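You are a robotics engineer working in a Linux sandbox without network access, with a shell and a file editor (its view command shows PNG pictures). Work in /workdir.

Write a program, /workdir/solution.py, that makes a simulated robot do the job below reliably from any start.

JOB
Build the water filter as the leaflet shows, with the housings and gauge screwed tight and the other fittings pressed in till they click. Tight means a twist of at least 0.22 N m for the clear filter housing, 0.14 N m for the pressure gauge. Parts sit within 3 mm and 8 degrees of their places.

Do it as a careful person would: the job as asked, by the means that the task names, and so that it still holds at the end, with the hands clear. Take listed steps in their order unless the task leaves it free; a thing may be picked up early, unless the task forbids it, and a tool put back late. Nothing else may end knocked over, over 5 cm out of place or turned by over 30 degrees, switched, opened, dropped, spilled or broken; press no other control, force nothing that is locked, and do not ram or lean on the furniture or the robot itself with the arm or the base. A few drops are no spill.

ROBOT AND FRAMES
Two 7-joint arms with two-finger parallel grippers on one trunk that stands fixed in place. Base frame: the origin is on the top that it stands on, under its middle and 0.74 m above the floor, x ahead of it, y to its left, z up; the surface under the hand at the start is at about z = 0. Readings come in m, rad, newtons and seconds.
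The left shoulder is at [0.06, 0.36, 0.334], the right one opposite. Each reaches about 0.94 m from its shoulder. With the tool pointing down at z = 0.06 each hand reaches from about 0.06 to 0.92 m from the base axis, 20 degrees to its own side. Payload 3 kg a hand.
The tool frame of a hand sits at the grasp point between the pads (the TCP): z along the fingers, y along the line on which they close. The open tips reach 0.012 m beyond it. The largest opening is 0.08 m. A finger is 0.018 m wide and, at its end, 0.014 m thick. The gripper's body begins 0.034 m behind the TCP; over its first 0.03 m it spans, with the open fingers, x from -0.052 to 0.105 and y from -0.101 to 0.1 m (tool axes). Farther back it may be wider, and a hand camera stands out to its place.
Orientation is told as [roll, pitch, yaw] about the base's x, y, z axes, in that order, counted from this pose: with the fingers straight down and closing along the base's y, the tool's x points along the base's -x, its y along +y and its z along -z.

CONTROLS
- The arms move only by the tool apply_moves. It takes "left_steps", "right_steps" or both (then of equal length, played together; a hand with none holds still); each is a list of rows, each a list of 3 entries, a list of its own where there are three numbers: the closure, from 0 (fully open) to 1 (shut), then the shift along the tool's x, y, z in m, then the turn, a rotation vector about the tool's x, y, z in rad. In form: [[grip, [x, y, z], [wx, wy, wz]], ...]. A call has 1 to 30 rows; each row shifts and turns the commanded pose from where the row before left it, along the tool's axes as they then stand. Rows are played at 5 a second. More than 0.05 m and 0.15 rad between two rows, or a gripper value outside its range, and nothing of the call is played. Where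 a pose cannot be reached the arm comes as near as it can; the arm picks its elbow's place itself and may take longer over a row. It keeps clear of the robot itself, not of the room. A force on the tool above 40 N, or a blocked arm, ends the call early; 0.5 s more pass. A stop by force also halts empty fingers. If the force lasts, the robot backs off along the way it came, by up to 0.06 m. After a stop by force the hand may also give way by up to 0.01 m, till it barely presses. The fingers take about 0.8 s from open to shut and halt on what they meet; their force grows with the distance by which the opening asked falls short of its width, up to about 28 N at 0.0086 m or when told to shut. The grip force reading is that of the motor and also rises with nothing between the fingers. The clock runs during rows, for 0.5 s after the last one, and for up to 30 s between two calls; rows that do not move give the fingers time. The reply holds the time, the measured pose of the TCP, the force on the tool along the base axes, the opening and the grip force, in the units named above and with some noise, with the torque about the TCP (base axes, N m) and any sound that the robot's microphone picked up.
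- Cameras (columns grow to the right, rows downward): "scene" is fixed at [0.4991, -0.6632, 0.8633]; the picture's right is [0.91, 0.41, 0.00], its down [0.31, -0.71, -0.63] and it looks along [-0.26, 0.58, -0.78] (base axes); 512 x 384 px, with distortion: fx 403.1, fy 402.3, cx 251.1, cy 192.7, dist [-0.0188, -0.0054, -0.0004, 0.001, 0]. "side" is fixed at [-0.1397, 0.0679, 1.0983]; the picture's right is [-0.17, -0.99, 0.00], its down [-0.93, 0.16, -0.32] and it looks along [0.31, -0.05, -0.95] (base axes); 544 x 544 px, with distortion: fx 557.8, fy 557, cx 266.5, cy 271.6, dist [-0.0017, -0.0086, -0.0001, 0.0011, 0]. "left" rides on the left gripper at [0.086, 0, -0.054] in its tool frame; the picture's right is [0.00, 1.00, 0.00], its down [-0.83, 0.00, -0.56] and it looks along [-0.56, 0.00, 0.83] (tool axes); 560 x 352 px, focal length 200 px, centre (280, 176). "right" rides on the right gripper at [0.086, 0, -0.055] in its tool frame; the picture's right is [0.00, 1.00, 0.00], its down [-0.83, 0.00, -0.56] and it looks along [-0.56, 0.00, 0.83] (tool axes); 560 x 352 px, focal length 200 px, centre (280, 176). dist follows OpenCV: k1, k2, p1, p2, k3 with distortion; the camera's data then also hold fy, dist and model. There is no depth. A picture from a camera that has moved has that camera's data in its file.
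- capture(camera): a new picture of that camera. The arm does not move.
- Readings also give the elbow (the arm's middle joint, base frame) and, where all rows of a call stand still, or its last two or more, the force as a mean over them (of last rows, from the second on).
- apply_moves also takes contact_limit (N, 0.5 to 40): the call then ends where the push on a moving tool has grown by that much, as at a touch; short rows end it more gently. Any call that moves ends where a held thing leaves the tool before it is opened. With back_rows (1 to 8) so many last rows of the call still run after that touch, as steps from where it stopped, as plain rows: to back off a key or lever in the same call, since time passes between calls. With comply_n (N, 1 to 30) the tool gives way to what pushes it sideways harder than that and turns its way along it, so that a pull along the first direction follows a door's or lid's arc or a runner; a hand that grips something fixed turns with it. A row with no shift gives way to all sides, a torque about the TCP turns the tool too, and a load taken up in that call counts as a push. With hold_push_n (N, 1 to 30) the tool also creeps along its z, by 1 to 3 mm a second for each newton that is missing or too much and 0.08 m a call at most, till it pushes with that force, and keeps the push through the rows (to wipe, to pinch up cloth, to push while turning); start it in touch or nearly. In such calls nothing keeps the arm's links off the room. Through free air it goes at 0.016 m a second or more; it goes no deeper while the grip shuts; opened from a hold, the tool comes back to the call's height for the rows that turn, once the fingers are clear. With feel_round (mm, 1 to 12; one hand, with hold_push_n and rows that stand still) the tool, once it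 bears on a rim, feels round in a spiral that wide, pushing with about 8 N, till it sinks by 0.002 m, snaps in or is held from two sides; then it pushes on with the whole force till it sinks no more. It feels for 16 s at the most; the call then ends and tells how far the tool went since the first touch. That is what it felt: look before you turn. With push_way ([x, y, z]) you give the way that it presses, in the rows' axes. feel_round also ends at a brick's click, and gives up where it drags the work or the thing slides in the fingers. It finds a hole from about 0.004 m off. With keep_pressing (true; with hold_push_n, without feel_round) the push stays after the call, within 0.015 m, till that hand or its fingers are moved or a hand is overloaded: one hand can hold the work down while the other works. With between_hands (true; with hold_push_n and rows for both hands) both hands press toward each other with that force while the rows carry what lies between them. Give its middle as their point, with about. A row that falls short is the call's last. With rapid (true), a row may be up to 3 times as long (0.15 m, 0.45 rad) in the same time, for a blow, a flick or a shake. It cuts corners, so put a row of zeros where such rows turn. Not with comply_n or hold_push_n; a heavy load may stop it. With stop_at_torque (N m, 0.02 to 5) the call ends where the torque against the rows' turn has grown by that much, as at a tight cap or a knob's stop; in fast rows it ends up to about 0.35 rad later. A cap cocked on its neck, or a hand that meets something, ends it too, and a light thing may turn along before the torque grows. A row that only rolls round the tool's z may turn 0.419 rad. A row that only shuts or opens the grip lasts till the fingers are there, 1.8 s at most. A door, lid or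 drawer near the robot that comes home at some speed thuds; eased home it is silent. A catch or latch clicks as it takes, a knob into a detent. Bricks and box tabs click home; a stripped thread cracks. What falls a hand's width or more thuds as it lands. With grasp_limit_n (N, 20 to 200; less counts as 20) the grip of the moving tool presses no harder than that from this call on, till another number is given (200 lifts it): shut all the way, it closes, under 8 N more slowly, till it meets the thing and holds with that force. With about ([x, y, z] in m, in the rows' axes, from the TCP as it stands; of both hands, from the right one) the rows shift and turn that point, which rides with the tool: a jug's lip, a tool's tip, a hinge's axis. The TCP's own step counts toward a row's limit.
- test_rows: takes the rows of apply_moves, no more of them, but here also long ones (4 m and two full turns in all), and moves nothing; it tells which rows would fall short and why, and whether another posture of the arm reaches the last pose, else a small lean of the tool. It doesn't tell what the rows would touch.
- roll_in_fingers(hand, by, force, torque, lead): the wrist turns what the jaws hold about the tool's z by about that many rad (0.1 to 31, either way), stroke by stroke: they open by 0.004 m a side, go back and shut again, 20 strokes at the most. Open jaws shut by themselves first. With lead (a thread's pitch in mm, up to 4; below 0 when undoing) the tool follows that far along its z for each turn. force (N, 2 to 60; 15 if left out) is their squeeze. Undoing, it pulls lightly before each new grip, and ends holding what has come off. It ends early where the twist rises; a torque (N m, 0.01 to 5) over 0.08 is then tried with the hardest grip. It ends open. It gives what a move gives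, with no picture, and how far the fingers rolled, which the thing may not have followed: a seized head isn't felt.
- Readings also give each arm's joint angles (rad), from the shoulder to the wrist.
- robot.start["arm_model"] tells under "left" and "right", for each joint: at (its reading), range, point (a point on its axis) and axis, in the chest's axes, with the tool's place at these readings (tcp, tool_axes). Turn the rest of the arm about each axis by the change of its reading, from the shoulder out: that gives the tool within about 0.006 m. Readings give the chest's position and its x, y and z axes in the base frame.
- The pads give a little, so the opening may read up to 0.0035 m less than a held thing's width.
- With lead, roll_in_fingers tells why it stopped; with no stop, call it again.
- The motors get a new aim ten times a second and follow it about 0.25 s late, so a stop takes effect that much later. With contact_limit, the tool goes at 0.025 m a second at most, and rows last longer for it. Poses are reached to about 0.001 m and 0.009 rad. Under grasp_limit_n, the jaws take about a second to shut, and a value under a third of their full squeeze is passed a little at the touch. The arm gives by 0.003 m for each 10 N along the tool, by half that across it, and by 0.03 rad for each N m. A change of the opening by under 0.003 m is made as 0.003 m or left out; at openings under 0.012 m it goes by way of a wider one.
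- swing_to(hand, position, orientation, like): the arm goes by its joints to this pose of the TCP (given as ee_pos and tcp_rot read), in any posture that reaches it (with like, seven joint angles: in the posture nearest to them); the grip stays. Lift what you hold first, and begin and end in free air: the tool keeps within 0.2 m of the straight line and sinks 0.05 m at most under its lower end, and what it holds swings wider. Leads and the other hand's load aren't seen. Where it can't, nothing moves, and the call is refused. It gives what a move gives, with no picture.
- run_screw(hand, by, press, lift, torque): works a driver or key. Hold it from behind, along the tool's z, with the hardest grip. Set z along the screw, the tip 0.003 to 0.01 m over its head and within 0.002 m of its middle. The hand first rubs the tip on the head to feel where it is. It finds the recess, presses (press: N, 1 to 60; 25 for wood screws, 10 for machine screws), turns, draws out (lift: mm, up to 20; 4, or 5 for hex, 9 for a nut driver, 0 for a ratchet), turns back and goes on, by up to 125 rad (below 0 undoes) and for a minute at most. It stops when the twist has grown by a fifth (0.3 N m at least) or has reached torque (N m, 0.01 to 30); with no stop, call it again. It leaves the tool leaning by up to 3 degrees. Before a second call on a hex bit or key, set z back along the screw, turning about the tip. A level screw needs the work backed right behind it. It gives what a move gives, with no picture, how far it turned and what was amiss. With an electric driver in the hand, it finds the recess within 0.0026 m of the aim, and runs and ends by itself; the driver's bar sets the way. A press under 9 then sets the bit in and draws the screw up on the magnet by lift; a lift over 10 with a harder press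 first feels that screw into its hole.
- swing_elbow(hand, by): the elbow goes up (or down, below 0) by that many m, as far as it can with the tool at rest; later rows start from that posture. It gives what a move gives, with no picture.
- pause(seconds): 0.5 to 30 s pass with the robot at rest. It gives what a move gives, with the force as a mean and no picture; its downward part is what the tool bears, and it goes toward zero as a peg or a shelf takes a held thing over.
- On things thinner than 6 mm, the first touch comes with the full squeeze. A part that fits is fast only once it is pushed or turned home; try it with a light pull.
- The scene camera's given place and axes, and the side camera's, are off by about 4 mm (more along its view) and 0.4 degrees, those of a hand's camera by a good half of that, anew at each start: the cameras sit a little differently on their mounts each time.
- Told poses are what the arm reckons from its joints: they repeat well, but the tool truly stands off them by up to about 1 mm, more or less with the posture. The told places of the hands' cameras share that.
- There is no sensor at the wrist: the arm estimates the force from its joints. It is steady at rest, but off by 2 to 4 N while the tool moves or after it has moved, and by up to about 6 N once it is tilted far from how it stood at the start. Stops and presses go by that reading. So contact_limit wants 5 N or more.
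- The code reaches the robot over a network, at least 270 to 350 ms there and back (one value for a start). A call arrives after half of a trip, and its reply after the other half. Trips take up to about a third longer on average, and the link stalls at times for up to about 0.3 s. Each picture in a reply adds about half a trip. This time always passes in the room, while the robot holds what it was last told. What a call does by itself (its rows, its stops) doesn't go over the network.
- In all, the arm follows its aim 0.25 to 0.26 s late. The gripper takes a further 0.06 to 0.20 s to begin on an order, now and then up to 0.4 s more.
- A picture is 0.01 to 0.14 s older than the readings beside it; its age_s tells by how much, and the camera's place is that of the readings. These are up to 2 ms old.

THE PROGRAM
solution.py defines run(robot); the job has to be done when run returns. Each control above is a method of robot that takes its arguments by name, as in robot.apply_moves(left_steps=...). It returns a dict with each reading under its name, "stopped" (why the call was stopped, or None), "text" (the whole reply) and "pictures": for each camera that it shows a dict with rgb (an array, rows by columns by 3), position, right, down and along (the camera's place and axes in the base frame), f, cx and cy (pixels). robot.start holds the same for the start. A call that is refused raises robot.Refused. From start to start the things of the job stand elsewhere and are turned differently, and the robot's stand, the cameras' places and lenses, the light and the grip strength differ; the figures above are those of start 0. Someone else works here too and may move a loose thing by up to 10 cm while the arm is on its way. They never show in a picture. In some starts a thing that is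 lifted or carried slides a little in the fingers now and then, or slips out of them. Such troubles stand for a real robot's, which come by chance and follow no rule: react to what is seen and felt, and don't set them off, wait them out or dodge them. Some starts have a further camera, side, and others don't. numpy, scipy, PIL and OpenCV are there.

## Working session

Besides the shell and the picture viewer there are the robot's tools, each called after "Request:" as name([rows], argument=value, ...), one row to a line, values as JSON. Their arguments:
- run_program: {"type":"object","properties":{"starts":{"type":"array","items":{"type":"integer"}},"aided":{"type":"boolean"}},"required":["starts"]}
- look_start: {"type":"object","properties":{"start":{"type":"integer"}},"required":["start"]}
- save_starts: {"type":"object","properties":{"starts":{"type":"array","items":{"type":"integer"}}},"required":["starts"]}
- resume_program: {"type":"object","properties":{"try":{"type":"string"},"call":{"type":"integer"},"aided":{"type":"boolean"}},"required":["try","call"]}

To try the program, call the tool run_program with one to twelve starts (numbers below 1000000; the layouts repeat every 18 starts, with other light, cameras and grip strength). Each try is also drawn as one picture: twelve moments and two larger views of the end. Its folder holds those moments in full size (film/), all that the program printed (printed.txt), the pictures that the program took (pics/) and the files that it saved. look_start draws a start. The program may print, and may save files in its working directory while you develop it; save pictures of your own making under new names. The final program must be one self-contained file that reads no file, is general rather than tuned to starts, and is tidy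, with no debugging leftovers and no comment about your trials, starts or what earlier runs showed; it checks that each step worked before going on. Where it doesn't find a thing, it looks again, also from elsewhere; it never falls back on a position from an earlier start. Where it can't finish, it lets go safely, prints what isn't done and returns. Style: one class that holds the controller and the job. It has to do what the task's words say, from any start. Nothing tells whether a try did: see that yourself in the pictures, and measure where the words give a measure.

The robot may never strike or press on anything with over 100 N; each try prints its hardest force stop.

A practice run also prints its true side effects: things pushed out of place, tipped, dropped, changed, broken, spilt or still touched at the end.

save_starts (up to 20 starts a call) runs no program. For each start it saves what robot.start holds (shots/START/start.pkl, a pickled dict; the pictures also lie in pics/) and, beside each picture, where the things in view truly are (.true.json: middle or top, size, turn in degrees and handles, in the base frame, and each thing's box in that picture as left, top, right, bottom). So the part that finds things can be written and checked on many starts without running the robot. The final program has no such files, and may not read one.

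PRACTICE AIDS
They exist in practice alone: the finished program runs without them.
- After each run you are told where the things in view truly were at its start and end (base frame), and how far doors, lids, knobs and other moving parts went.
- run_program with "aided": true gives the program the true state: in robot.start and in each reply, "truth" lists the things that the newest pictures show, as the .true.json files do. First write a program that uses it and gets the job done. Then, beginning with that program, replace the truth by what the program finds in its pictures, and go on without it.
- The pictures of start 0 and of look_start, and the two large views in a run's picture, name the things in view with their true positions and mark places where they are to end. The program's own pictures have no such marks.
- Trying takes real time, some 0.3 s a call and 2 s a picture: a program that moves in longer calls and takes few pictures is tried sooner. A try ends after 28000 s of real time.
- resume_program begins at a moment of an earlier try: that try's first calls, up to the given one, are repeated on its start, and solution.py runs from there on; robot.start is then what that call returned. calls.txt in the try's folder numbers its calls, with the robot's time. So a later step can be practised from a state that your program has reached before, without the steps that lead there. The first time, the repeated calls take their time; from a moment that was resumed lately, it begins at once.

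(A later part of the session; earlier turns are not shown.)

Request:
run_program(starts=[7,1], aided=true)

```text
start 7: the program ran to its end; ended at 669 s after 368 calls; force stops 2, the hardest at 40 N; side effects: none; picture: runs/013_start7/film.png
truly, at the start (base frame, m): filter base middle [0.361, -0.082, 0.029], turned -91.0 degrees; orange sealing ring middle [0.265, 0.31, 0.017], turned -91.0 degrees; cream sediment filter middle [0.295, -0.476, 0.054], turned -127.0 degrees; orange sealing ring middle [0.264, 0.226, 0.017], turned -91.0 degrees; black carbon filter middle [0.344, -0.406, 0.054], turned -179.0 degrees; orange sealing ring middle [0.263, 0.142, 0.017], turned -91.0 degrees; green mineral filter middle [0.431, -0.34, 0.054], turned -3.0 degrees; clear filter housing middle [0.43, 0.309, 0.064], turned -91.0 degrees; clear filter housing middle [0.452, 0.208, 0.064], turned 147.0 degrees; clear filter housing middle [0.359, 0.339, 0.064], turned 2.0 degrees; white inlet elbow middle [0.357, 0.122, 0.016], turned -6.0 degrees; pressure gauge middle [0.252, -0.392, 0.027], turned -94.0 degrees; red flush stopper middle [0.355, 0.155, 0.021], turned 177.0 degrees; blue flow knob middle [0.258, -0.314, 0.019], turned -94.0 degrees; steel filter spout middle [0.418, -0.48, 0.089], turned -94.0 degrees; water filter leaflet middle [0.624, -0.073, 0.133], turned -89.0 degrees
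truly, at the end (base frame, m): filter base middle [0.412, -0.394, 0.047], turned 35.0 degrees; orange sealing ring middle [0.466, -0.321, 0.058], turned 176.0 degrees; cream sediment filter middle [0.322, -0.415, 0.096], turned 83.0 degrees; orange sealing ring middle [0.398, -0.374, 0.05], turned 17.0 degrees; black carbon filter middle [0.392, -0.366, 0.096], turned 14.0 degrees; orange sealing ring middle [0.327, -0.423, 0.05], turned -6.0 degrees; green mineral filter middle [0.463, -0.316, 0.095], turned 57.0 degrees; clear filter housing middle [0.43, 0.309, 0.064], turned -91.0 degrees; clear filter housing middle [0.321, -0.414, 0.111], turned 84.0 degrees; clear filter housing middle [0.359, 0.339, 0.064], turned 2.0 degrees; white inlet elbow middle [0.357, 0.122, 0.016], turned -6.0 degrees; pressure gauge middle [0.237, -0.398, 0.027], turned -96.0 degrees; red flush stopper middle [0.355, 0.155, 0.021], turned 177.0 degrees; blue flow knob middle [0.248, -0.319, 0.019], turned -96.0 degrees; steel filter spout middle [0.224, -0.706, 0.008], turned -102.0 degrees
Not done: housing, housing, housing, elbow, gauge, stopper, knob, spout (the base is nowhere to be seen).

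start 1: the program ran to its end; ended at 172 s after 104 calls; force stops 0; side effects: none; picture: runs/013_start1/film.png
truly, at the start (base frame, m): filter base middle [0.325, 0.104, 0.029], turned -4.0 degrees; orange sealing ring middle [0.275, 0.515, 0.017], turned -94.0 degrees; cream sediment filter middle [0.483, -0.013, 0.02], turned -11.0 degrees; orange sealing ring middle [0.269, 0.431, 0.017], turned -94.0 degrees; black carbon filter middle [0.396, -0.26, 0.054], turned 72.0 degrees; orange sealing ring middle [0.263, 0.347, 0.017], turned -94.0 degrees; green mineral filter middle [0.253, -0.287, 0.054], turned -46.0 degrees; clear filter housing middle [0.44, 0.505, 0.064], turned -94.0 degrees; clear filter housing middle [0.353, 0.226, 0.039], turned 151.0 degrees; clear filter housing middle [0.443, 0.297, 0.064], turned -121.0 degrees; white inlet elbow middle [0.383, 0.534, 0.016], turned 30.0 degrees; pressure gauge middle [0.263, -0.181, 0.025], turned -85.0 degrees; red flush stopper middle [0.367, 0.411, 0.021], turned -142.0 degrees; blue flow knob middle [0.278, -0.064, 0.019], turned 44.0 degrees; steel filter spout middle [0.456, -0.276, 0.089], turned -96.0 degrees; grey parts board middle [0.354, 0.425, 0.011], turned -94.0 degrees
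truly, at the end (base frame, m): filter base middle [0.325, 0.104, 0.029], turned -4.0 degrees; orange sealing ring middle [0.323, 0.125, 0.048], turned -158.0 degrees; cream sediment filter middle [0.483, -0.013, 0.02], turned -11.0 degrees; orange sealing ring middle [0.327, 0.128, 0.057], turned 131.0 degrees; black carbon filter middle [0.396, -0.26, 0.054], turned 72.0 degrees; orange sealing ring middle [0.241, 0.135, 0.036], turned -138.0 degrees; green mineral filter middle [0.253, -0.287, 0.054], turned -46.0 degrees; clear filter housing middle [0.44, 0.505, 0.064], turned -94.0 degrees; clear filter housing middle [0.353, 0.226, 0.039], turned 151.0 degrees; clear filter housing middle [0.443, 0.297, 0.064], turned -121.0 degrees; white inlet elbow middle [0.382, 0.534, 0.016], turned 30.0 degrees; pressure gauge middle [0.263, -0.181, 0.025], turned -85.0 degrees; red flush stopper middle [0.367, 0.411, 0.021], turned -142.0 degrees; blue flow knob middle [0.278, -0.064, 0.019], turned 44.0 degrees; steel filter spout middle [0.456, -0.276, 0.089], turned -96.0 degrees
Not done: ring, cream, black, green, housing, housing, housing, elbow, gauge, stopper, knob, spout (there is no way to get the ring to its place).
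```

```bash
cd /workdir; tail -n +28 runs/013_start1/log.txt | cut -c1-175 | awk 'NR<=100'
```

```text
  28   43.7   . capture right
  28   43.7   search base s0.88 f0.52 [324.6 104.4 28.0] err[-0.4 0.4 -1.0] tilt 0.0/0 yaw -4.0/-4.0
  28   43.7   search grey board s1.05 f0.55 [354.0 425.5 11.0] err[0.0 0.5 0.0] tilt 0.0/0 yaw -94.1/-94.0
  28   43.7   search blue board s1.14 f0.60 [372.1 -189.9 14.5] tilt0.0
  28   43.7   search leaflet s1.03 f0.78 [614.6 182.2 131.1] tilt0.0
  28   43.7   search housing s1.11 f0.71 [353.4 226.5 38.7] err[0.4 0.5 -0.3] tilt 79.2/78
  28   43.7   search housing s1.15 f0.73 [443.3 297.4 62.7] err[0.3 0.4 -1.3] tilt 0.7/0
  28   43.7   search housing s1.15 f0.72 [439.9 505.1 63.6] err[-0.1 0.1 -0.4] tilt 0.1/0
  28   43.7   search ring s1.29 f0.88 [269.2 431.2 18.0] err[0.2 0.2 1.0] tilt 1.5/0
  28   43.7   search ring s1.26 f0.86 [275.3 514.9 17.8] err[0.3 -0.1 0.8] tilt 1.1/0
  28   43.7   search ring s1.27 f0.84 [263.3 347.7 17.7] err[0.3 0.7 0.7] tilt 2.3/0
  28   43.7   search green s1.22 f0.81 [253.3 -286.9 53.6] err[0.3 0.1 -0.4] tilt 0.1/0
  28   43.7   search black s1.29 f0.86 [396.3 -259.5 53.5] err[0.3 0.5 -0.5] tilt 0.2/0
  28   43.7   search cream s1.24 f0.76 [482.7 -13.2 20.5] err[-0.3 -0.2 0.5] tilt 88.9/90
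  28   43.7   search stopper s1.04 f0.69 [367.1 411.5 21.5] err[0.1 0.5 0.5] tilt 3.1/0
  28   43.7   search knob s1.16 f0.68 [277.0 -63.6 18.6] err[-1.0 0.4 -0.4] tilt 5.1/0
  28   43.7   search gauge s1.09 f0.61 [263.4 -181.1 24.7] err[0.4 -0.1 -0.3] tilt 1.0/0
  28   43.7   search elbow s0.94 f0.58 [383.3 533.0 16.5] err[0.3 -1.0 0.5] tilt 89.1/90 yaw -149.9/30.0
  28   43.7   search spout s1.07 f0.62 [456.4 -274.7 86.8] err[0.4 1.3 -2.2] tilt 3.4/4 yaw -96.3/-96.0
  28   43.7 MOVE ring right [289.8 345.3 26.4] tilt15 op14 c1.1 -> right [258.7 114.2 66.4] tilt15 op10 c2.9 final w4 tips-2 gc0.0 cpu13 real67
  28   43.7   way c1.7 [251, 462]
  29   59.3   . l swing  [445.9 458.2 462.9] e[34.8 1.2 212.2] [-289.6 -452.5 1617.0] F [-1.3, -1.7, -0.7] Mz 0.07 op 79.9 dq0.01
  29   59.3   way c5.1 [251, 146]
  30   59.3 REFUSED swing_to it found no way there; nothing moved {'hand': 'right', 'position': [0.28977718362483995, 0.34528136863034325, 0.146420481349648], 'orientation': [
  31   66.1   . r 28  [289.3 345.9 146.1] e[-0.4 0.6 -0.3] [-3.1 0.1 -4.0] F [1.2, 0.9, 0.5] Mz -0.02 op 79.9 
  32   67.8   . r 1  [289.8 345.5 146.1] e[0.3 -0.1 -0.2] [-0.6 1.0 -1.8] F [1.0, 1.2, 0.4] Mz -0.05 op 13.6 
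  33   67.8   . capture right
  33   67.8     fit check_neighbours ring s1.19 f0.83 d[0.1 -0.2 0.4] [269.4 431.0 17.4] err[0.4 -0.0 0.4] tilt 0.4/0
  33   67.8     fit check_neighbours ring s1.03 f0.63 d[-0.0 -0.0 0.1] [275.3 514.9 17.1] err[0.3 -0.1 0.1] tilt 0.2/0
  33   67.8     fit check_neighbours stopper s0.99 f0.65 d[0.3 -0.4 -0.4] [367.4 411.2 20.1] err[0.4 0.2 -0.9] tilt 0.2/0
  33   67.8     fit approach ring s1.23 f0.86 d[0.3 -0.8 0.4] [263.6 346.9 17.4] err[0.6 -0.1 0.4] tilt 1.1/0
  34   69.7   . r 3  [290.2 345.0 43.9] e[0.2 0.5 -0.0] [4.7 -3.5 7.9] F [0.6, -0.2, -1.1] Mz -0.02 op 13.6 
  35   69.7   . capture right
  35   69.7     fit approach ring s1.07 f0.74 d[0.2 -0.1 0.4] [263.8 346.9 17.4] err[0.8 -0.1 0.4] tilt 0.8/0
  36   71.3   . r 1  [290.2 344.4 41.3] e[-0.0 -0.0 0.4] [2.4 6.6 -1.6] F [0.9, -1.6, 0.9] Mz 0.01 op 13.6 
  37   72.9   . r 4 {'contact_limit': 8} [290.3 344.3 26.5] e[0.0 -0.1 0.1] [-1.8 -4.9 -3.1] F [2.0, 0.9, 0.4] Mz 0.06 op 13.6 
  38   74.1   . r 1  [290.3 344.3 26.6] e[0.0 -0.1 0.1] [-0.9 -2.4 -1.5] F [1.8, 0.9, 0.2] Mz 0.06 op 3.7 
  39   75.5   . r 3  [290.2 344.0 49.9] e[-0.1 -0.3 -0.6] [-2.5 -1.2 -0.8] F [1.2, 0.8, -1.5] Mz -0.1 op 3.7 
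  39   75.5   way c4.3 [140, 156]
  40   76.8   . r 2  [289.8 344.1 140.0] e[-0.5 -0.1 -0.2] [-1.2 0.4 -0.1] F [0.2, 0.7, -1.6] Mz -0.04 op 3.7 
  41   79.3   . r swing  [259.3 113.6 156.3] e[-30.7 -230.5 16.2] [6.7 1.7 -785.0] F [1.5, 0.9, -0.7] Mz -0.05 op 3.7 dq0.08
  42   79.3   . capture right
  42   79.3     prior ring [242.4 134.2 146.7] err[0.4 0.2 -0.3] tilt 0.1/1
  42   79.3     fit fitted ring s0.86 f0.59 d[0.1 0.1 0.1] [242.6 134.3 146.8] err[0.6 0.3 -0.2] tilt 0.7/1
  42   79.3     fit fitted ring s0.87 f0.54 d[0.6 0.2 -0.0] [242.5 133.8 145.8] err[0.5 -0.2 -1.2] tilt 0.6/1
  42   79.3     fit track base s0.93 f0.75 d[-0.1 -0.4 -0.3] [325.7 104.2 27.7] err[0.7 0.2 -1.3] tilt 0.0/0 yaw -4.0/-4.0
  42   79.3     fit check_neighbours housing s0.83 f0.59 d[0.2 -0.1 0.0] [353.6 226.4 37.2] err[0.6 0.4 -1.8] tilt 79.1/78
  43   81.2   . r 2  [257.9 114.3 80.8] e[-0.5 0.7 0.6] [3.6 -0.8 -2.8] F [0.0, 1.0, -1.0] Mz -0.12 op 3.7 
  44   81.2   . capture right
  44   81.2     prior ring [241.1 134.9 71.4] err[0.1 0.9 0.4] tilt 0.2/2
  44   81.2     fit fitted ring s0.97 f0.63 d[0.2 0.0 -0.4] [241.3 134.9 71.0] err[0.3 0.9 0.0] tilt 0.1/2
  44   81.2     fit fitted ring s0.97 f0.64 d[0.3 0.1 -0.1] [241.5 135.2 70.9] err[0.5 1.2 -0.1] tilt 0.3/2
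  44   81.2     fit track base s0.84 f0.72 d[0.2 -0.1 -0.4] [325.9 104.1 27.6] err[0.9 0.1 -1.4] tilt 0.0/0 yaw -3.9/-4.0
  45   82.7   . r 1  [258.2 113.8 72.1] e[-0.3 0.4 -0.3] [-0.3 0.4 3.2] F [0.9, -0.4, 0.9] Mz 0.0 op 3.7 
  46   84.0   . r 2 {'contact_limit': 8} [258.2 113.3 66.3] e[-0.3 -0.2 -0.1] [-1.8 -1.6 3.0] F [1.6, -0.7, -0.6] Mz 0.03 op 3.7 
  47   85.2   . r 1  [258.2 113.3 66.4] e[-0.1 -0.1 0.1] [-0.9 -0.8 1.5] F [1.5, -0.6, -0.4] Mz 0.02 op 9.5 
  48   86.6   . r 3  [258.4 113.0 106.2] e[0.1 -0.3 -0.1] [-0.5 -0.4 0.8] F [1.1, -1.0, -1.2] Mz -0.1 op 9.5 
  49   86.6   . capture right
  49   86.6     fit put ring s0.66 f0.51 d[0.3 0.3 0.3] [242.1 134.2 35.9] err[1.1 0.2 -8.1] tilt 0.2/17
  49   86.6 DONE ring 
  49   86.6 MOVE ring left [248.8 516.0 27.4] tilt30 op14 c1.5 -> left [315.2 151.6 67.0] tilt30 op10 c3.3 final w4 tips-2 gc0.0 cpu14 real121
  49   86.6   way c2.9 [166, 462]
  50   88.8   . r 2  [257.9 112.9 166.3] e[-0.4 -0.2 0.0] [1.1 1.2 0.9] F [1.3, 0.6, -2.2] Mz -0.07 op 9.5 
  51   92.5   . r swing  [446.2 -458.3 462.1] e[188.1 -571.3 295.8] [-27.7 109.7 -1040.2] F [2.3, 1.2, -0.3] Mz -0.21 op 9.5 dq0.02
  51   92.5   way c4.5 [462, 147]
  52   97.2   . l swing  [248.4 515.9 147.3] e[-197.5 57.4 -315.2] [-270.6 -348.3 -1797.0] F [-0.1, -2.2, 0.2] Mz -0.11 op 79.9 dq0.08
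  53   98.9   . l 1  [248.5 515.9 147.3] e[-0.1 -0.1 -0.0] [-1.7 1.7 -0.1] F [0.0, -2.2, 0.2] Mz -0.12 op 13.3 
  54   98.9   . capture left
  54   98.9     fit check_neighbours ring s1.15 f0.75 d[-0.6 -0.3 0.5] [268.7 430.9 17.5] err[-0.3 -0.1 0.5] tilt 0.4/0
  54   98.9     fit check_neighbours stopper s0.98 f0.66 d[0.0 -0.6 0.8] [367.2 410.9 21.3] err[0.2 -0.1 0.3] tilt 0.4/0
  54   98.9     fit check_neighbours elbow s1.21 f0.72 d[0.3 -0.1 -0.0] [383.6 533.0 16.6] err[0.6 -1.0 0.6] tilt 89.7/90 yaw -149.9/30.0
  54   98.9     fit approach ring s1.25 f0.81 d[-0.8 -0.4 0.6] [274.5 514.6 17.6] err[-0.5 -0.4 0.6] tilt 0.7/0
  55  100.8   . l 3  [247.7 516.0 43.8] e[-0.3 0.4 -1.1] [1.1 -2.1 -1.2] F [-1.3, -1.8, 0.7] Mz -0.08 op 13.3 
  56  100.8   . capture left
  56  100.8     fit approach ring s0.98 f0.66 d[0.0 -0.3 -0.0] [274.5 514.3 17.0] err[-0.5 -0.7 -0.0] tilt 0.8/0
  57  102.4   . l 1  [248.4 515.2 41.9] e[0.4 -0.2 0.5] [4.6 -1.6 -2.5] F [-0.1, 0.2, 2.1] Mz -0.08 op 13.3 
  58  104.0   . l 4 {'contact_limit': 8} [248.3 515.7 27.8] e[0.3 0.3 0.4] [3.3 -1.3 -1.1] F [-0.3, -0.2, 2.1] Mz 0.0 op 13.3 
  59  105.2   . l 1  [248.2 515.6 27.8] e[0.0 0.1 0.2] [2.6 -0.6 -0.5] F [-0.3, -0.1, 2.2] Mz 0.0 op 3.1 
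  60  106.6   . l 3  [248.4 515.8 51.6] e[0.3 0.2 -0.1] [-6.7 4.9 0.7] F [-0.8, -1.4, -0.5] Mz 0.01 op 3.1 
  60  106.6   way c3.7 [172, 157]
  61  108.1   . l 3  [247.7 516.0 171.2] e[-0.6 0.3 -0.4] [-2.3 -1.0 0.4] F [0.1, -0.7, 0.7] Mz -0.11 op 3.1 
  62  111.3   . l swing  [314.9 151.4 156.9] e[66.9 -364.4 -14.5] [2.3 -1.9 -1048.8] F [-1.7, 0.3, 1.6] Mz -0.02 op 3.1 dq0.03
  63  111.3   . capture left
  63  111.3     prior ring [327.0 127.8 146.1] err[1.0 0.8 -0.9] tilt 0.1/1
  63  111.3     fit fitted ring s0.53 f0.34 d[0.1 0.1 -0.6] [327.1 127.8 145.5] err[1.1 0.8 -1.5] tilt 0.7/1
  63  111.3     fit fitted ring s0.97 f0.60 d[-0.0 0.1 0.1] [327.7 128.3 150.6] err[1.7 1.3 3.6] tilt 5.4/1
  63  111.3     fit track base s0.85 f0.69 d[-1.2 -0.4 0.2] [324.7 103.7 28.2] err[-0.3 -0.3 -0.8] tilt 0.0/0 yaw -3.8/-4.0
  63  111.3     fit check_neighbours knob s0.96 f0.59 d[0.3 -0.3 0.7] [277.3 -63.9 18.8] err[-0.7 0.1 -0.2] tilt 0.2/0
  64  113.1   . l 2  [313.6 151.3 77.2] e[-0.3 0.2 0.1] [5.5 -0.1 0.7] F [-1.4, -1.4, 1.4] Mz -0.14 op 3.1 
  65  113.1   . capture left
  65  113.1     prior ring [326.1 127.9 71.3] err[2.1 1.9 3.3] tilt 0.3/5
  65  113.1     fit fitted ring s0.91 f0.61 d[-0.0 0.0 -0.1] [326.1 127.9 71.2] err[2.1 1.9 3.2] tilt 0.4/5
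  65  113.1     fit fitted ring s0.93 f0.63 d[-0.0 -0.0 0.1] [327.4 128.7 71.2] err[3.4 2.7 3.2] tilt 0.5/5
  65  113.1     fit track base s0.49 f0.54 d[-0.2 -1.2 0.5] [324.6 102.6 28.5] err[-0.4 -1.4 -0.5] tilt 0.0/0 yaw -3.5/-4.0
  66  114.7   . l 1  [313.7 149.8 69.2] e[0.2 -0.1 -0.1] [0.4 -2.5 -3.3] F [-1.7, -2.7, 0.6] Mz -0.09 op 3.1 
  67  116.1   . l 2 {'contact_limit': 8} [314.0 150.0 66.5] e[0.5 0.1 3.2] [-4.0 5.5 4.1] F [-1.5, -1.5, 2.0] Mz 0.04 op 3.1  ! stopped in row 2 (left hand): the force on the 
  68  117.5   . l 2 {'contact_limit': 8} [313.9 150.1 66.6] e[0.4 0.3 3.3] [-0.5 -2.5 -3.4] F [-1.1, -2.2, 1.2] Mz -0.1 op 3.1  ! stopped in row 2 (left hand): the force on th
  69  119.0   . l 2 {'contact_limit': 8} [313.9 150.0 66.5] e[0.4 0.1 3.1] [-1.7 0.1 1.2] F [-1.5, -1.5, 1.6] Mz -0.09 op 3.1  ! stopped in row 2 (left hand): the force on the
  70  120.5   . l 2 {'contact_limit': 8} [313.9 150.1 66.5] e[0.4 0.2 3.2] [-1.4 0.4 2.0] F [-1.5, -1.4, 1.5] Mz -0.2 op 3.1  ! stopped in row 2 (left hand): the force on the 
  71  121.8   . l 1  [313.0 150.2 66.5] e[-0.9 0.1 0.0] [0.0 0.0 0.0] F [-1.2, -0.4, 1.3] Mz -0.29 op 9.9 
```

View /workdir/runs/013_start7/film.png

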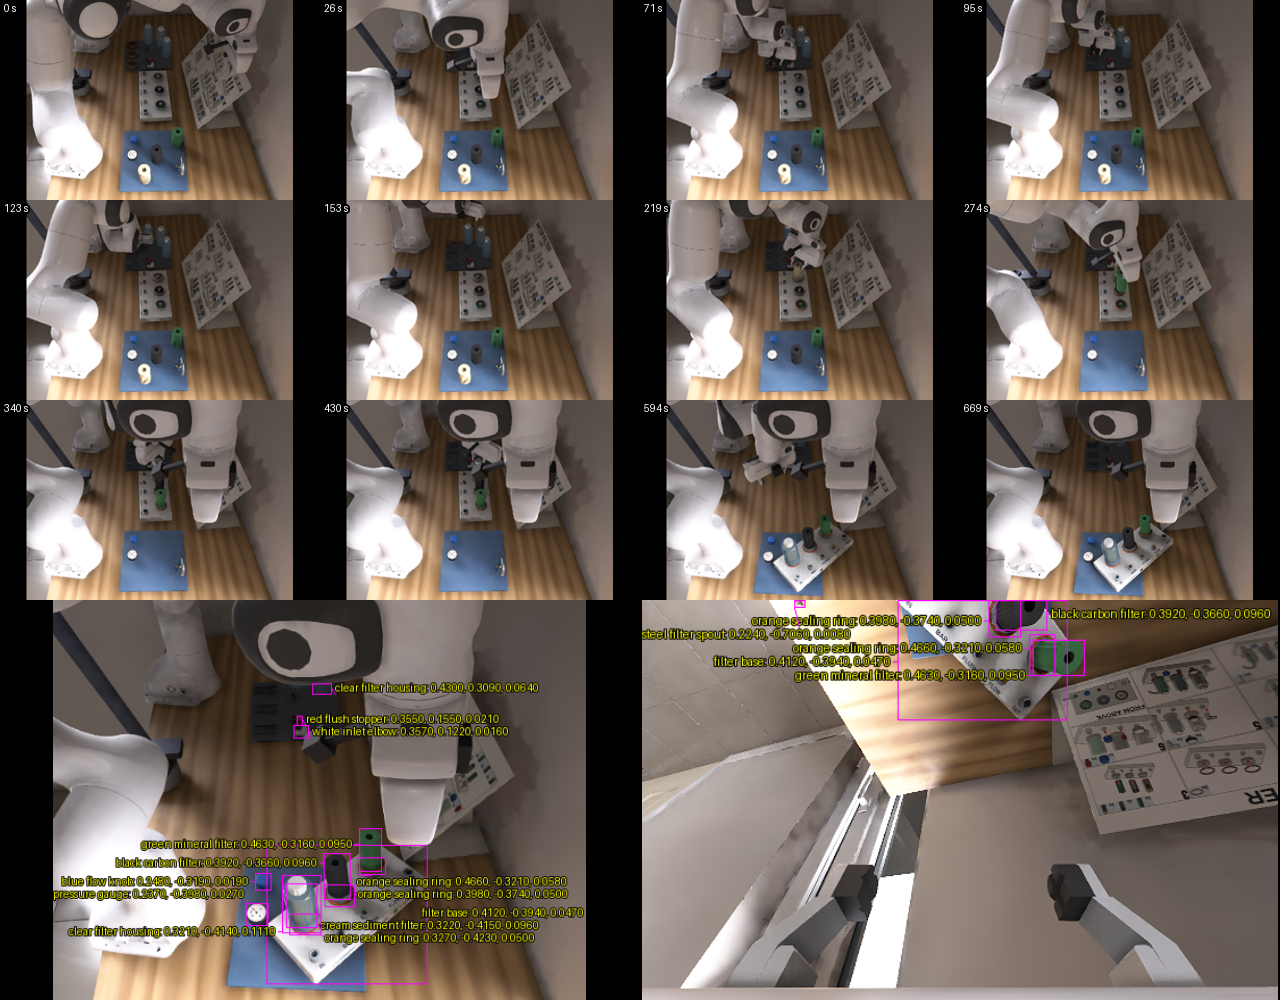

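```bash
cd /workdir && cat > tools/l.sh <<'EOF'
#!/bin/bash
# l.sh RUN [from to [regex]]  : brief log, or the calls in a range
f=$(ls -d /workdir/runs/$1)/log.txt
if [ -z "$2" ]; then grep -E "MOVE|STROKE|HITCH|DONE|END|REFUSED" $f | sed -E 's/\.[0-9]([] ])/\1/g; s/ +/ /g; s/ nothing moved.*//' | cut -c1-170
else awk -v a=$2 -v b=$3 '$1>=a && $1<=b' $f | grep -E "${4:-.}" | grep -vE "check_neigh|capture" | sed -E "s/^ *([0-9]+) +[0-9.]+ +/\1 /; s/ +/ /g; s/stopped in row/stop/; s/\((left|right) hand\): the//; s/force on the tool passed its limit//; s/\(the readings.*//; s/; the commanded.*//; s/'//g" | cut -c1-190; fi
EOF
chmod +x tools/l.sh; tools/l.sh 013_start7; tools/l.sh 013_start7 30 400 "fit put"
```

```text
 28 44 MOVE ring right [288 137 26] tilt15 op14 c0 -> right [407 -13 66] tilt15 op10 c2 final w4 tips-2 gc0 cpu13 real65
 48 84 DONE ring 
 48 84 MOVE ring right [289 221 26] tilt15 op14 c0 -> right [409 -93 66] tilt15 op10 c2 final w4 tips-2 gc0 cpu14 real112
 68 109 DONE ring 
 68 109 MOVE ring right [290 303 32] tilt30 op14 c1 -> right [363 -150 70] tilt30 op10 c1 final w4 tips1 gc2 cpu15 real147
 78 125 HITCH RuntimeError the fingers did not get the ring 
 87 143 HITCH RuntimeError the arm did not get through 
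 93 153 MOVE ring right [267 299 29] tilt13 op14 c2 -> right [367 -146 69] tilt15 op10 c2 final w4 tips1 gc2 cpu17 real196
 95 156 REFUSED swing_to it found no way there;
 107 178 REFUSED swing_to it found no way there;
 108 179 HITCH RuntimeError the arm did not get through 
 108 179 MOVE ring held -> right [387 -142 70] tilt15 op14 c0 final w4 tips1 gc2 cpu18 real227
 117 192 DONE ring 
 117 192 MOVE cream right [294 -476 98] tilt30 op64 c0 -> right [387 3 127] tilt30 op64 c0 final w40 tips76 gc0 cpu18 real252
 137 221 DONE cream 
 137 221 MOVE black right [343 -405 87] tilt15 op64 c0 -> right [384 -83 116] tilt15 op64 c0 final w40 tips66 gc0 cpu19 real293
 155 248 DONE black 
 155 248 MOVE green right [430 -339 85] tilt0 op64 c0 -> right [382 -169 114] tilt0 op64 c0 final w40 tips66 gc0 cpu20 real331
 167 265 HITCH RuntimeError the green needs another stance 
 167 265 MOVE green held -> right [380 -168 127] tilt1 op64 c0 final w40 tips66 gc0 cpu21 real355
 169 269 HITCH RuntimeError the green needs another stance 
 169 269 MOVE green held -> right [384 -169 139] tilt1 op64 c0 final w40 tips66 gc0 cpu21 real362
 179 284 DONE green 
 179 284 MOVE housing left [451 209 116] tilt0 op49 c0 -> left [387 3 153] tilt0 op49 c0 final w31 tips96 gc0 cpu23 real388
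 197 316 STROKE housing left [386 4 148] tilt15 op41 c4 sweep285
 273 479 HITCH RuntimeError the arm did not get through 
 273 479 STROKE housing right [387 4 148] tilt15 op41 c4 sweep285
 308 534 HITCH RuntimeError the arm did not get through 
 308 534 STROKE housing left [388 3 149] tilt30 op41 c4 sweep315
 310 540 HITCH RuntimeError the arm did not get through 
 310 540 STROKE housing left [388 3 149] tilt30 op41 c4 sweep315
 314 548 HITCH RuntimeError the base is not where it was 
 367 664 HITCH LookupError the base is nowhere to be seen 
 368 668 END 6 cpu52 real1089
48 fit put ring s1.00 f0.85 d[-0.4 -0.8 -0.1] [387.1 2.4 35.7] err[0.1 -0.6 -0.3] tilt 0.1/0
68 fit put ring s1.12 f0.86 d[-0.3 0.0 0.1] [384.9 -82.7 35.9] err[-0.1 -0.7 -0.1] tilt 0.0/0
117 fit put ring s0.57 f0.49 d[0.0 0.0 0.1] [383.3 -168.2 35.7] err[-0.7 0.8 -10.3] tilt 0.0/20
137 fit put cream s1.19 f0.87 d[0.7 0.0 0.5] [387.6 2.9 83.4] err[-0.4 -1.1 0.4] tilt 0.5/0
155 fit put black s1.11 f0.80 d[0.6 0.3 0.6] [385.6 -82.8 83.3] err[-0.4 -0.8 0.3] tilt 0.3/0
179 fit put green s1.17 f0.82 d[-0.6 0.5 0.5] [382.4 -168.0 83.4] err[-0.6 0.0 0.4] tilt 0.2/0
197 fit put housing s0.83 f0.61 d[0.2 0.4 -0.0] [386.9 4.9 101.1] err[-0.1 0.9 -0.9] tilt 0.6/0
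```

```bash
cd /workdir && tools/l.sh 013_start7 69 117 | cut -c1-170; echo; tools/l.sh 013_start7 160 171 | cut -c1-150
```

```text
69 . r 2 [409.1 -92.5 165.7] e[-0.3 0.6 0.4] [1.8 -0.5 2.1] F [1.3, 0.5, -3.0] Mz -0.05 op 9.6 
70 . r swing [290.8 304.1 152.7] e[-118.4 396.9 -12.8] [100.6 241.6 -2875.2] F [0.0, -2.2, -0.5] Mz -0.21 op 9.6 dq0.16
71 . r 1 [290.7 304.2 152.6] e[0.1 0.2 -0.1] [-0.5 1.0 0.8] F [0.0, -2.1, -0.5] Mz -0.23 op 13.6 
72 fit approach ring s1.37 f0.95 d[1.9 -0.5 0.3] [266.5 309.5 19.4] err[1.5 0.5 2.4] tilt 0.4/0
73 . r 3 [292.0 303.2 48.2] e[-0.3 -0.2 0.8] [1.0 1.6 -1.0] F [0.3, -0.8, -1.3] Mz -0.08 op 13.6 
74 fit approach ring s1.34 f0.91 d[0.2 -0.1 -0.1] [266.7 309.4 19.3] err[1.7 0.4 2.3] tilt 0.4/0
75 . r 1 [291.9 302.6 44.1] e[-0.5 -0.6 -0.7] [-1.3 1.8 -0.4] F [-1.0, -1.5, -0.3] Mz -0.08 op 13.6 
76 . r 3 {contact_limit: 8} [292.8 303.7 32.6] e[0.3 0.4 -0.3] [-1.3 2.5 -0.5] F [-0.8, -0.8, 0.0] Mz -0.05 op 13.6 
77 . r 1 [292.8 303.5 33.3] e[0.2 0.0 0.5] [-2.1 -8.2 -2.8] F [-0.4, -0.6, -1.2] Mz -0.16 op 0.0 
78 . r 1 [292.7 303.5 33.2] e[-0.0 0.0 0.2] [-1.1 -4.1 -1.4] F [-0.4, -0.6, -1.2] Mz -0.16 op 13.9 
78 HITCH RuntimeError the fingers did not get the ring 
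78 way c1.8 [153, 222]
79 . r 3 [293.2 302.6 152.9] e[0.5 -0.8 -0.2] [-0.5 -2.1 -0.7] F [-1.3, -1.4, -1.1] Mz -0.09 op 13.9 
80 . r swing [353.0 257.7 221.5] e[60.0 -45.3 68.5] [-127.1 57.5 -264.2] F [-1.4, 0.0, -0.9] Mz -0.18 op 13.9 dq0.08
81 . r 1 [352.8 257.8 221.2] e[-0.0 -0.2 -0.3] [-0.7 -1.2 -0.4] F [-1.3, -0.1, -1.0] Mz -0.18 op 80.0 
82 way c2.4 [221, 208]
83 . r swing [215.3 198.5 207.8] e[-137.5 -59.4 -13.6] [7.9 460.7 -2062.0] F [-0.4, 0.8, -0.8] Mz 0.01 op 80.0 dq0.01
84 way c7.0 [388, 478]
85 . r 4 [215.6 198.1 388.2] e[0.2 -0.3 0.2] [-0.9 -0.5 1.8] F [-0.4, -0.6, -1.8] Mz 0.02 op 80.0 
86 . r swing [196.4 209.4 478.2] e[-19.1 11.2 90.1] [4.9 -0.0 -2097.1] F [0.9, -0.1, -1.4] Mz -0.14 op 80.0 dq0.09
87 . r 7 [195.9 209.3 335.0] e[-0.2 -0.1 126.8] [-0.0 -2.0 -2.0] F [-0.2, -0.6, -1.3] Mz 0.04 op 80.0 ! right hand out of reach, approached as far as the arm can: row 4 (
87 HITCH RuntimeError the arm did not get through 
87 way c1.0 [335, 208]
88 . r swing [255.9 187.5 208.1] e[60.0 -21.8 -126.9] [-2.0 -0.5 527.0] F [0.3, -0.2, 0.4] Mz -0.03 op 80.0 dq0.06
89 way c3.1 [208, 208]
90 . r swing [337.0 209.3 208.0] e[81.3 21.8 -0.1] [1.2 5.9 2617.7] F [0.2, -0.7, -0.5] Mz -0.09 op 80.0 dq0.08
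91 way c1.5 [208, 222]
92 . r swing [353.3 257.7 221.5] e[16.2 48.4 13.4] [203.0 -352.4 1033.6] F [0.0, -1.1, -0.5] Mz -0.02 op 80.0 dq0.13
93 search ring s1.30 f0.86 [273.3 323.6 14.4] err[0.3 -0.4 -0.6] tilt 8.1/9
93 MOVE ring right [267.3 299.3 29.5] tilt13 op14 c2.1 -> right [367.5 -146.9 69.4] tilt15 op10 c2.8 final w4 tips1 gc2.5 cpu17 real196
93 way c7.5 [282, 119]
94 . r 2 [352.6 258.2 281.2] e[-0.4 0.2 -0.4] [0.9 0.5 -1.4] F [0.0, 0.2, -0.5] Mz -0.05 op 80.0 
95 REFUSED swing_to it found no way there; nothing moved {hand: right, position: [0.26729309710813187, 0.29932739728017094, 0.11948507789725166], orientation: [0.12417704
96 . r 30 [265.5 298.9 121.9] e[-0.1 -0.3 0.6] [-5.8 3.9 1.6] F [0.5, -0.8, -1.3] Mz -0.02 op 80.0 
97 . r 1 [266.9 299.8 119.3] e[-0.4 0.5 -0.2] [4.1 0.0 -2.0] F [-0.4, 1.1, -0.7] Mz 0.06 op 80.0 
98 . r 1 [266.9 299.7 119.2] e[-0.2 0.1 -0.2] [2.0 0.0 -1.0] F [-0.8, 0.2, -0.6] Mz 0.01 op 13.6 
99 fit approach ring s1.31 f0.88 d[-0.2 -0.7 0.4] [273.1 322.9 14.4] err[0.1 -1.1 -0.6] tilt 8.4/9
100 . r 2 [267.5 298.2 45.8] e[0.3 -0.4 -0.2] [0.1 2.1 -3.1] F [1.0, 0.6, -0.5] Mz -0.15 op 13.6 
101 fit approach ring s1.20 f0.82 d[0.3 -0.1 0.6] [273.4 322.8 14.7] err[0.4 -1.2 -0.3] tilt 8.3/9
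102 . r 1 [266.7 298.4 42.9] e[-0.6 -0.2 -0.0] [2.0 -3.0 5.3] F [0.7, 0.1, -1.6] Mz -0.01 op 13.6 
103 . r 4 {contact_limit: 8} [267.9 298.4 30.4] e[0.5 -0.2 0.8] [2.2 -2.8 5.1] F [0.2, -0.1, 0.2] Mz 0.03 op 13.6 
104 . r 1 [267.6 298.5 30.8] e[-0.0 -0.0 0.8] [-4.5 -2.5 -3.4] F [0.9, 0.0, 1.7] Mz -0.06 op 1.9 
105 . r 3 [267.5 298.3 53.5] e[-0.1 -0.2 -0.9] [-1.2 1.6 -0.7] F [-0.1, -0.1, -1.2] Mz 0.01 op 1.9 
105 way c7.4 [144, 159]
106 . r 2 [268.3 298.1 143.5] e[0.7 -0.3 -0.5] [-1.3 -1.1 -0.3] F [0.7, 1.0, -2.0] Mz 0.03 op 1.9 
107 REFUSED swing_to it found no way there; nothing moved {hand: right, position: [0.3675225283029654, -0.14693231006628857, 0.15940584269011238], orientation: [0.0, 0.26
108 . r 30 [267.9 298.4 143.5] e[-85.5 364.9 15.0] [183.2 254.6 1595.6] F [0.5, 0.8, -1.8] Mz 0.01 op 1.9 ! right hand out of reach, approached as far as the arm can: row
108 HITCH RuntimeError the arm did not get through 
108 MOVE ring held -> right [387.3 -142.4 70.6] tilt15 op14 c0.2 final w4 tips1 gc2.5 cpu18 real227
108 way c8.5 [144, 281]
109 . r swing [387.3 -141.8 280.8] e[119.4 -440.2 137.3] [-165.8 -152.8 -3011.8] F [0.1, -0.1, -1.9] Mz -0.05 op 1.9 dq0.02
110 prior ring [382.9 -168.1 267.1] err[1.9 0.9 -1.9] tilt 0.3/4
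110 fit fitted ring s0.77 f0.53 d[-0.1 -0.0 0.3] [382.8 -168.2 267.4] err[1.8 0.8 -1.6] tilt 0.5/4
110 fit fitted ring s0.97 f0.67 d[-0.0 0.0 0.6] [380.0 -167.3 271.5] err[-1.0 1.7 2.5] tilt 2.1/4
110 fit track base s1.13 f0.77 d[-0.2 0.4 -0.1] [361.1 -81.6 27.9] err[0.1 0.4 -1.1] tilt 0.0/0 yaw -91.6/-91.0
111 . r 5 [390.1 -142.3 80.0] e[0.5 0.4 -0.5] [1.3 0.3 1.6] F [-0.7, -1.4, -0.8] Mz -0.03 op 1.9 
112 prior ring [383.2 -167.8 70.4] err[-1.8 1.2 2.4] tilt 0.1/3
112 fit fitted ring s1.05 f0.73 d[0.3 0.1 -0.4] [383.5 -167.7 70.0] err[-1.5 1.3 2.0] tilt 0.4/3
112 fit fitted ring s1.03 f0.66 d[-0.2 0.0 0.6] [384.6 -168.2 67.7] err[-0.4 0.8 -0.3] tilt 1.1/3
112 fit track base s0.92 f0.80 d[0.5 -0.1 -0.3] [361.6 -81.6 27.7] err[0.6 0.4 -1.3] tilt 0.0/0 yaw -91.5/-91.0
113 . r 1 [390.2 -143.0 72.5] e[0.2 -0.2 -0.1] [1.2 -4.2 -4.6] F [-0.8, -0.8, -0.5] Mz 0.02 op 1.9 
114 . r 2 {contact_limit: 8} [390.4 -142.8 67.0] e[0.4 0.1 0.4] [2.5 -4.6 -3.9] F [-1.0, -0.1, -0.9] Mz 0.1 op 1.9 
115 . r 1 [390.5 -142.1 67.0] e[0.3 0.7 0.2] [2.5 2.5 6.0] F [-0.7, 2.2, -1.1] Mz 0.04 op 13.3 
116 . r 3 [389.5 -143.3 106.5] e[-0.9 -0.8 -0.4] [-0.6 1.8 1.5] F [0.3, -1.7, -3.1] Mz -0.09 op 13.9 
117 fit put ring s0.57 f0.49 d[0.0 0.0 0.1] [383.3 -168.2 35.7] err[-0.7 0.8 -10.3] tilt 0.0/20
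117 DONE ring 
117 MOVE cream right [294.7 -476.5 98.2] tilt30 op64 c0.6 -> right [387.8 3.7 127.5] tilt30 op64 c0.5 final w40 tips76 gc0.5 cpu18 real252
117 way c2.6 [167, 158]

160 fit approach green s1.28 f0.82 d[-0.3 -0.1 1.2] [429.9 -340.3 54.5] err[-1.1 -0.3 0.5] tilt 0.1/0
161 . r 1 [430.6 -340.8 119.0] e[0.7 -0.5 -0.3] [6.1 -0.5 0.1] F [0.2, 0.8, -1.0] Mz 0.06 op 64.8 
162 . r 9 {contact_limit: 8} [430.1 -339.8 85.2] e[0.2 0.4 -0.1] [-2.4 1.2 -1.0] F [-1.0, 0.1, -0.5] Mz 0.01 op 64.8 
163 . r 1 [430.1 -339.9 85.3] e[0.1 0.1 0.1] [-1.2 0.6 -0.5] F [-1.0, 0.0, -0.1] Mz 0.01 op 39.7 
164 . r 3 [429.7 -339.6 109.8] e[-0.4 0.3 0.5] [0.4 -1.4 -0.2] F [-0.1, -0.4, -0.1] Mz -0.04 op 39.1 
164 way c3.1 [230, 235]
165 . r 3 [429.5 -340.1 229.5] e[-0.4 -0.4 -0.0] [0.1 1.5 -1.1] F [-0.5, -0.9, -3.0] Mz -0.11 op 39.1 
166 . r swing [382.2 -169.6 234.3] e[-47.5 170.3 4.8] [2.7 -3.5 523.4] F [-1.1, 0.4, -2.4] Mz 0.0 op 39.1 dq0.02
167 prior green [382.1 -169.9 202.3] err[0.1 1.1 23.3] tilt 0.2/0
167 fit fitted green s0.60 f0.41 d[-0.1 -0.8 0.3] [382.0 -170.7 202.6] err[0.0 0.3 23.6] tilt 1.2/0
167 fit fitted green s0.82 f0.54 d[0.7 -0.0 -0.9] [381.3 -172.5 189.5] err[-0.7 -1.5 10.5] tilt 1.3/0
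167 fit track base s0.80 f0.71 d[0.2 0.3 -0.1] [361.2 -82.1 27.9] err[0.2 -0.1 -1.1] tilt 0.0/0 yaw -91.6/-91.0
167 HITCH RuntimeError the green needs another stance 
167 MOVE green held -> right [380.9 -168.2 127.7] tilt1 op64 c0.2 final w40 tips66 gc0.3 cpu21 real355
167 way c3.0 [234, 248]
168 . r swing [380.9 -168.4 248.0] e[-1.5 0.9 13.5] [24.6 13.3 1562.4] F [0.0, -0.4, -2.2] Mz -0.01 op 39.1 dq0.02
169 prior green [382.8 -169.0 203.2] err[1.8 -0.0 11.2] tilt 0.2/2
169 fit fitted green s0.80 f0.54 d[-0.8 -0.5 -0.8] [382.0 -169.6 202.4] err[1.0 -0.6 10.4] tilt 1.1/2
169 fit fitted green s1.23 f0.84 d[1.0 -1.9 1.0] [381.2 -169.5 191.9] err[0.2 -0.5 -0.1] tilt 1.1/2
169 fit track base s0.94 f0.69 d[0.2 -0.7 -0.0] [361.4 -82.8 28.0] err[0.4 -0.8 -1.0] tilt 0.0/0 yaw -91.6/-91.0
169 HITCH RuntimeError the green needs another stance 
169 MOVE green held -> right [384.8 -169.3 139.1] tilt1 op64 c0.2 final w40 tips66 gc0.3 cpu21 real362
169 way c3.8 [248, 259]
170 . r swing [385.3 -169.4 258.7] e[4.4 -1.1 10.8] [-24.5 -1.1 -2346.6] F [0.0, -0.3, -1.9] Mz -0.04 op 39.1 dq0.02
171 prior green [383.3 -169.4 202.6] err[-0.7 0.6 -0.4] tilt 0.2/0
171 fit fitted green s1.05 f0.73 d[0.6 -0.8 0.8] [383.9 -170.1 203.4] err[-0.1 -0.1 0.4] tilt 0.5/0
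171 fit fitted green s1.09 f0.76 d[-0.8 -1.2 1.3] [384.1 -170.1 203.3] err[0.1 -0.1 0.3] tilt 0.3/0
171 fit track base s0.88 f0.73 d[-0.2 1.0 -0.1] [361.2 -81.8 27.9] err[0.2 0.2 -1.1] tilt 0.0/0 yaw -91.6/-91.0
```

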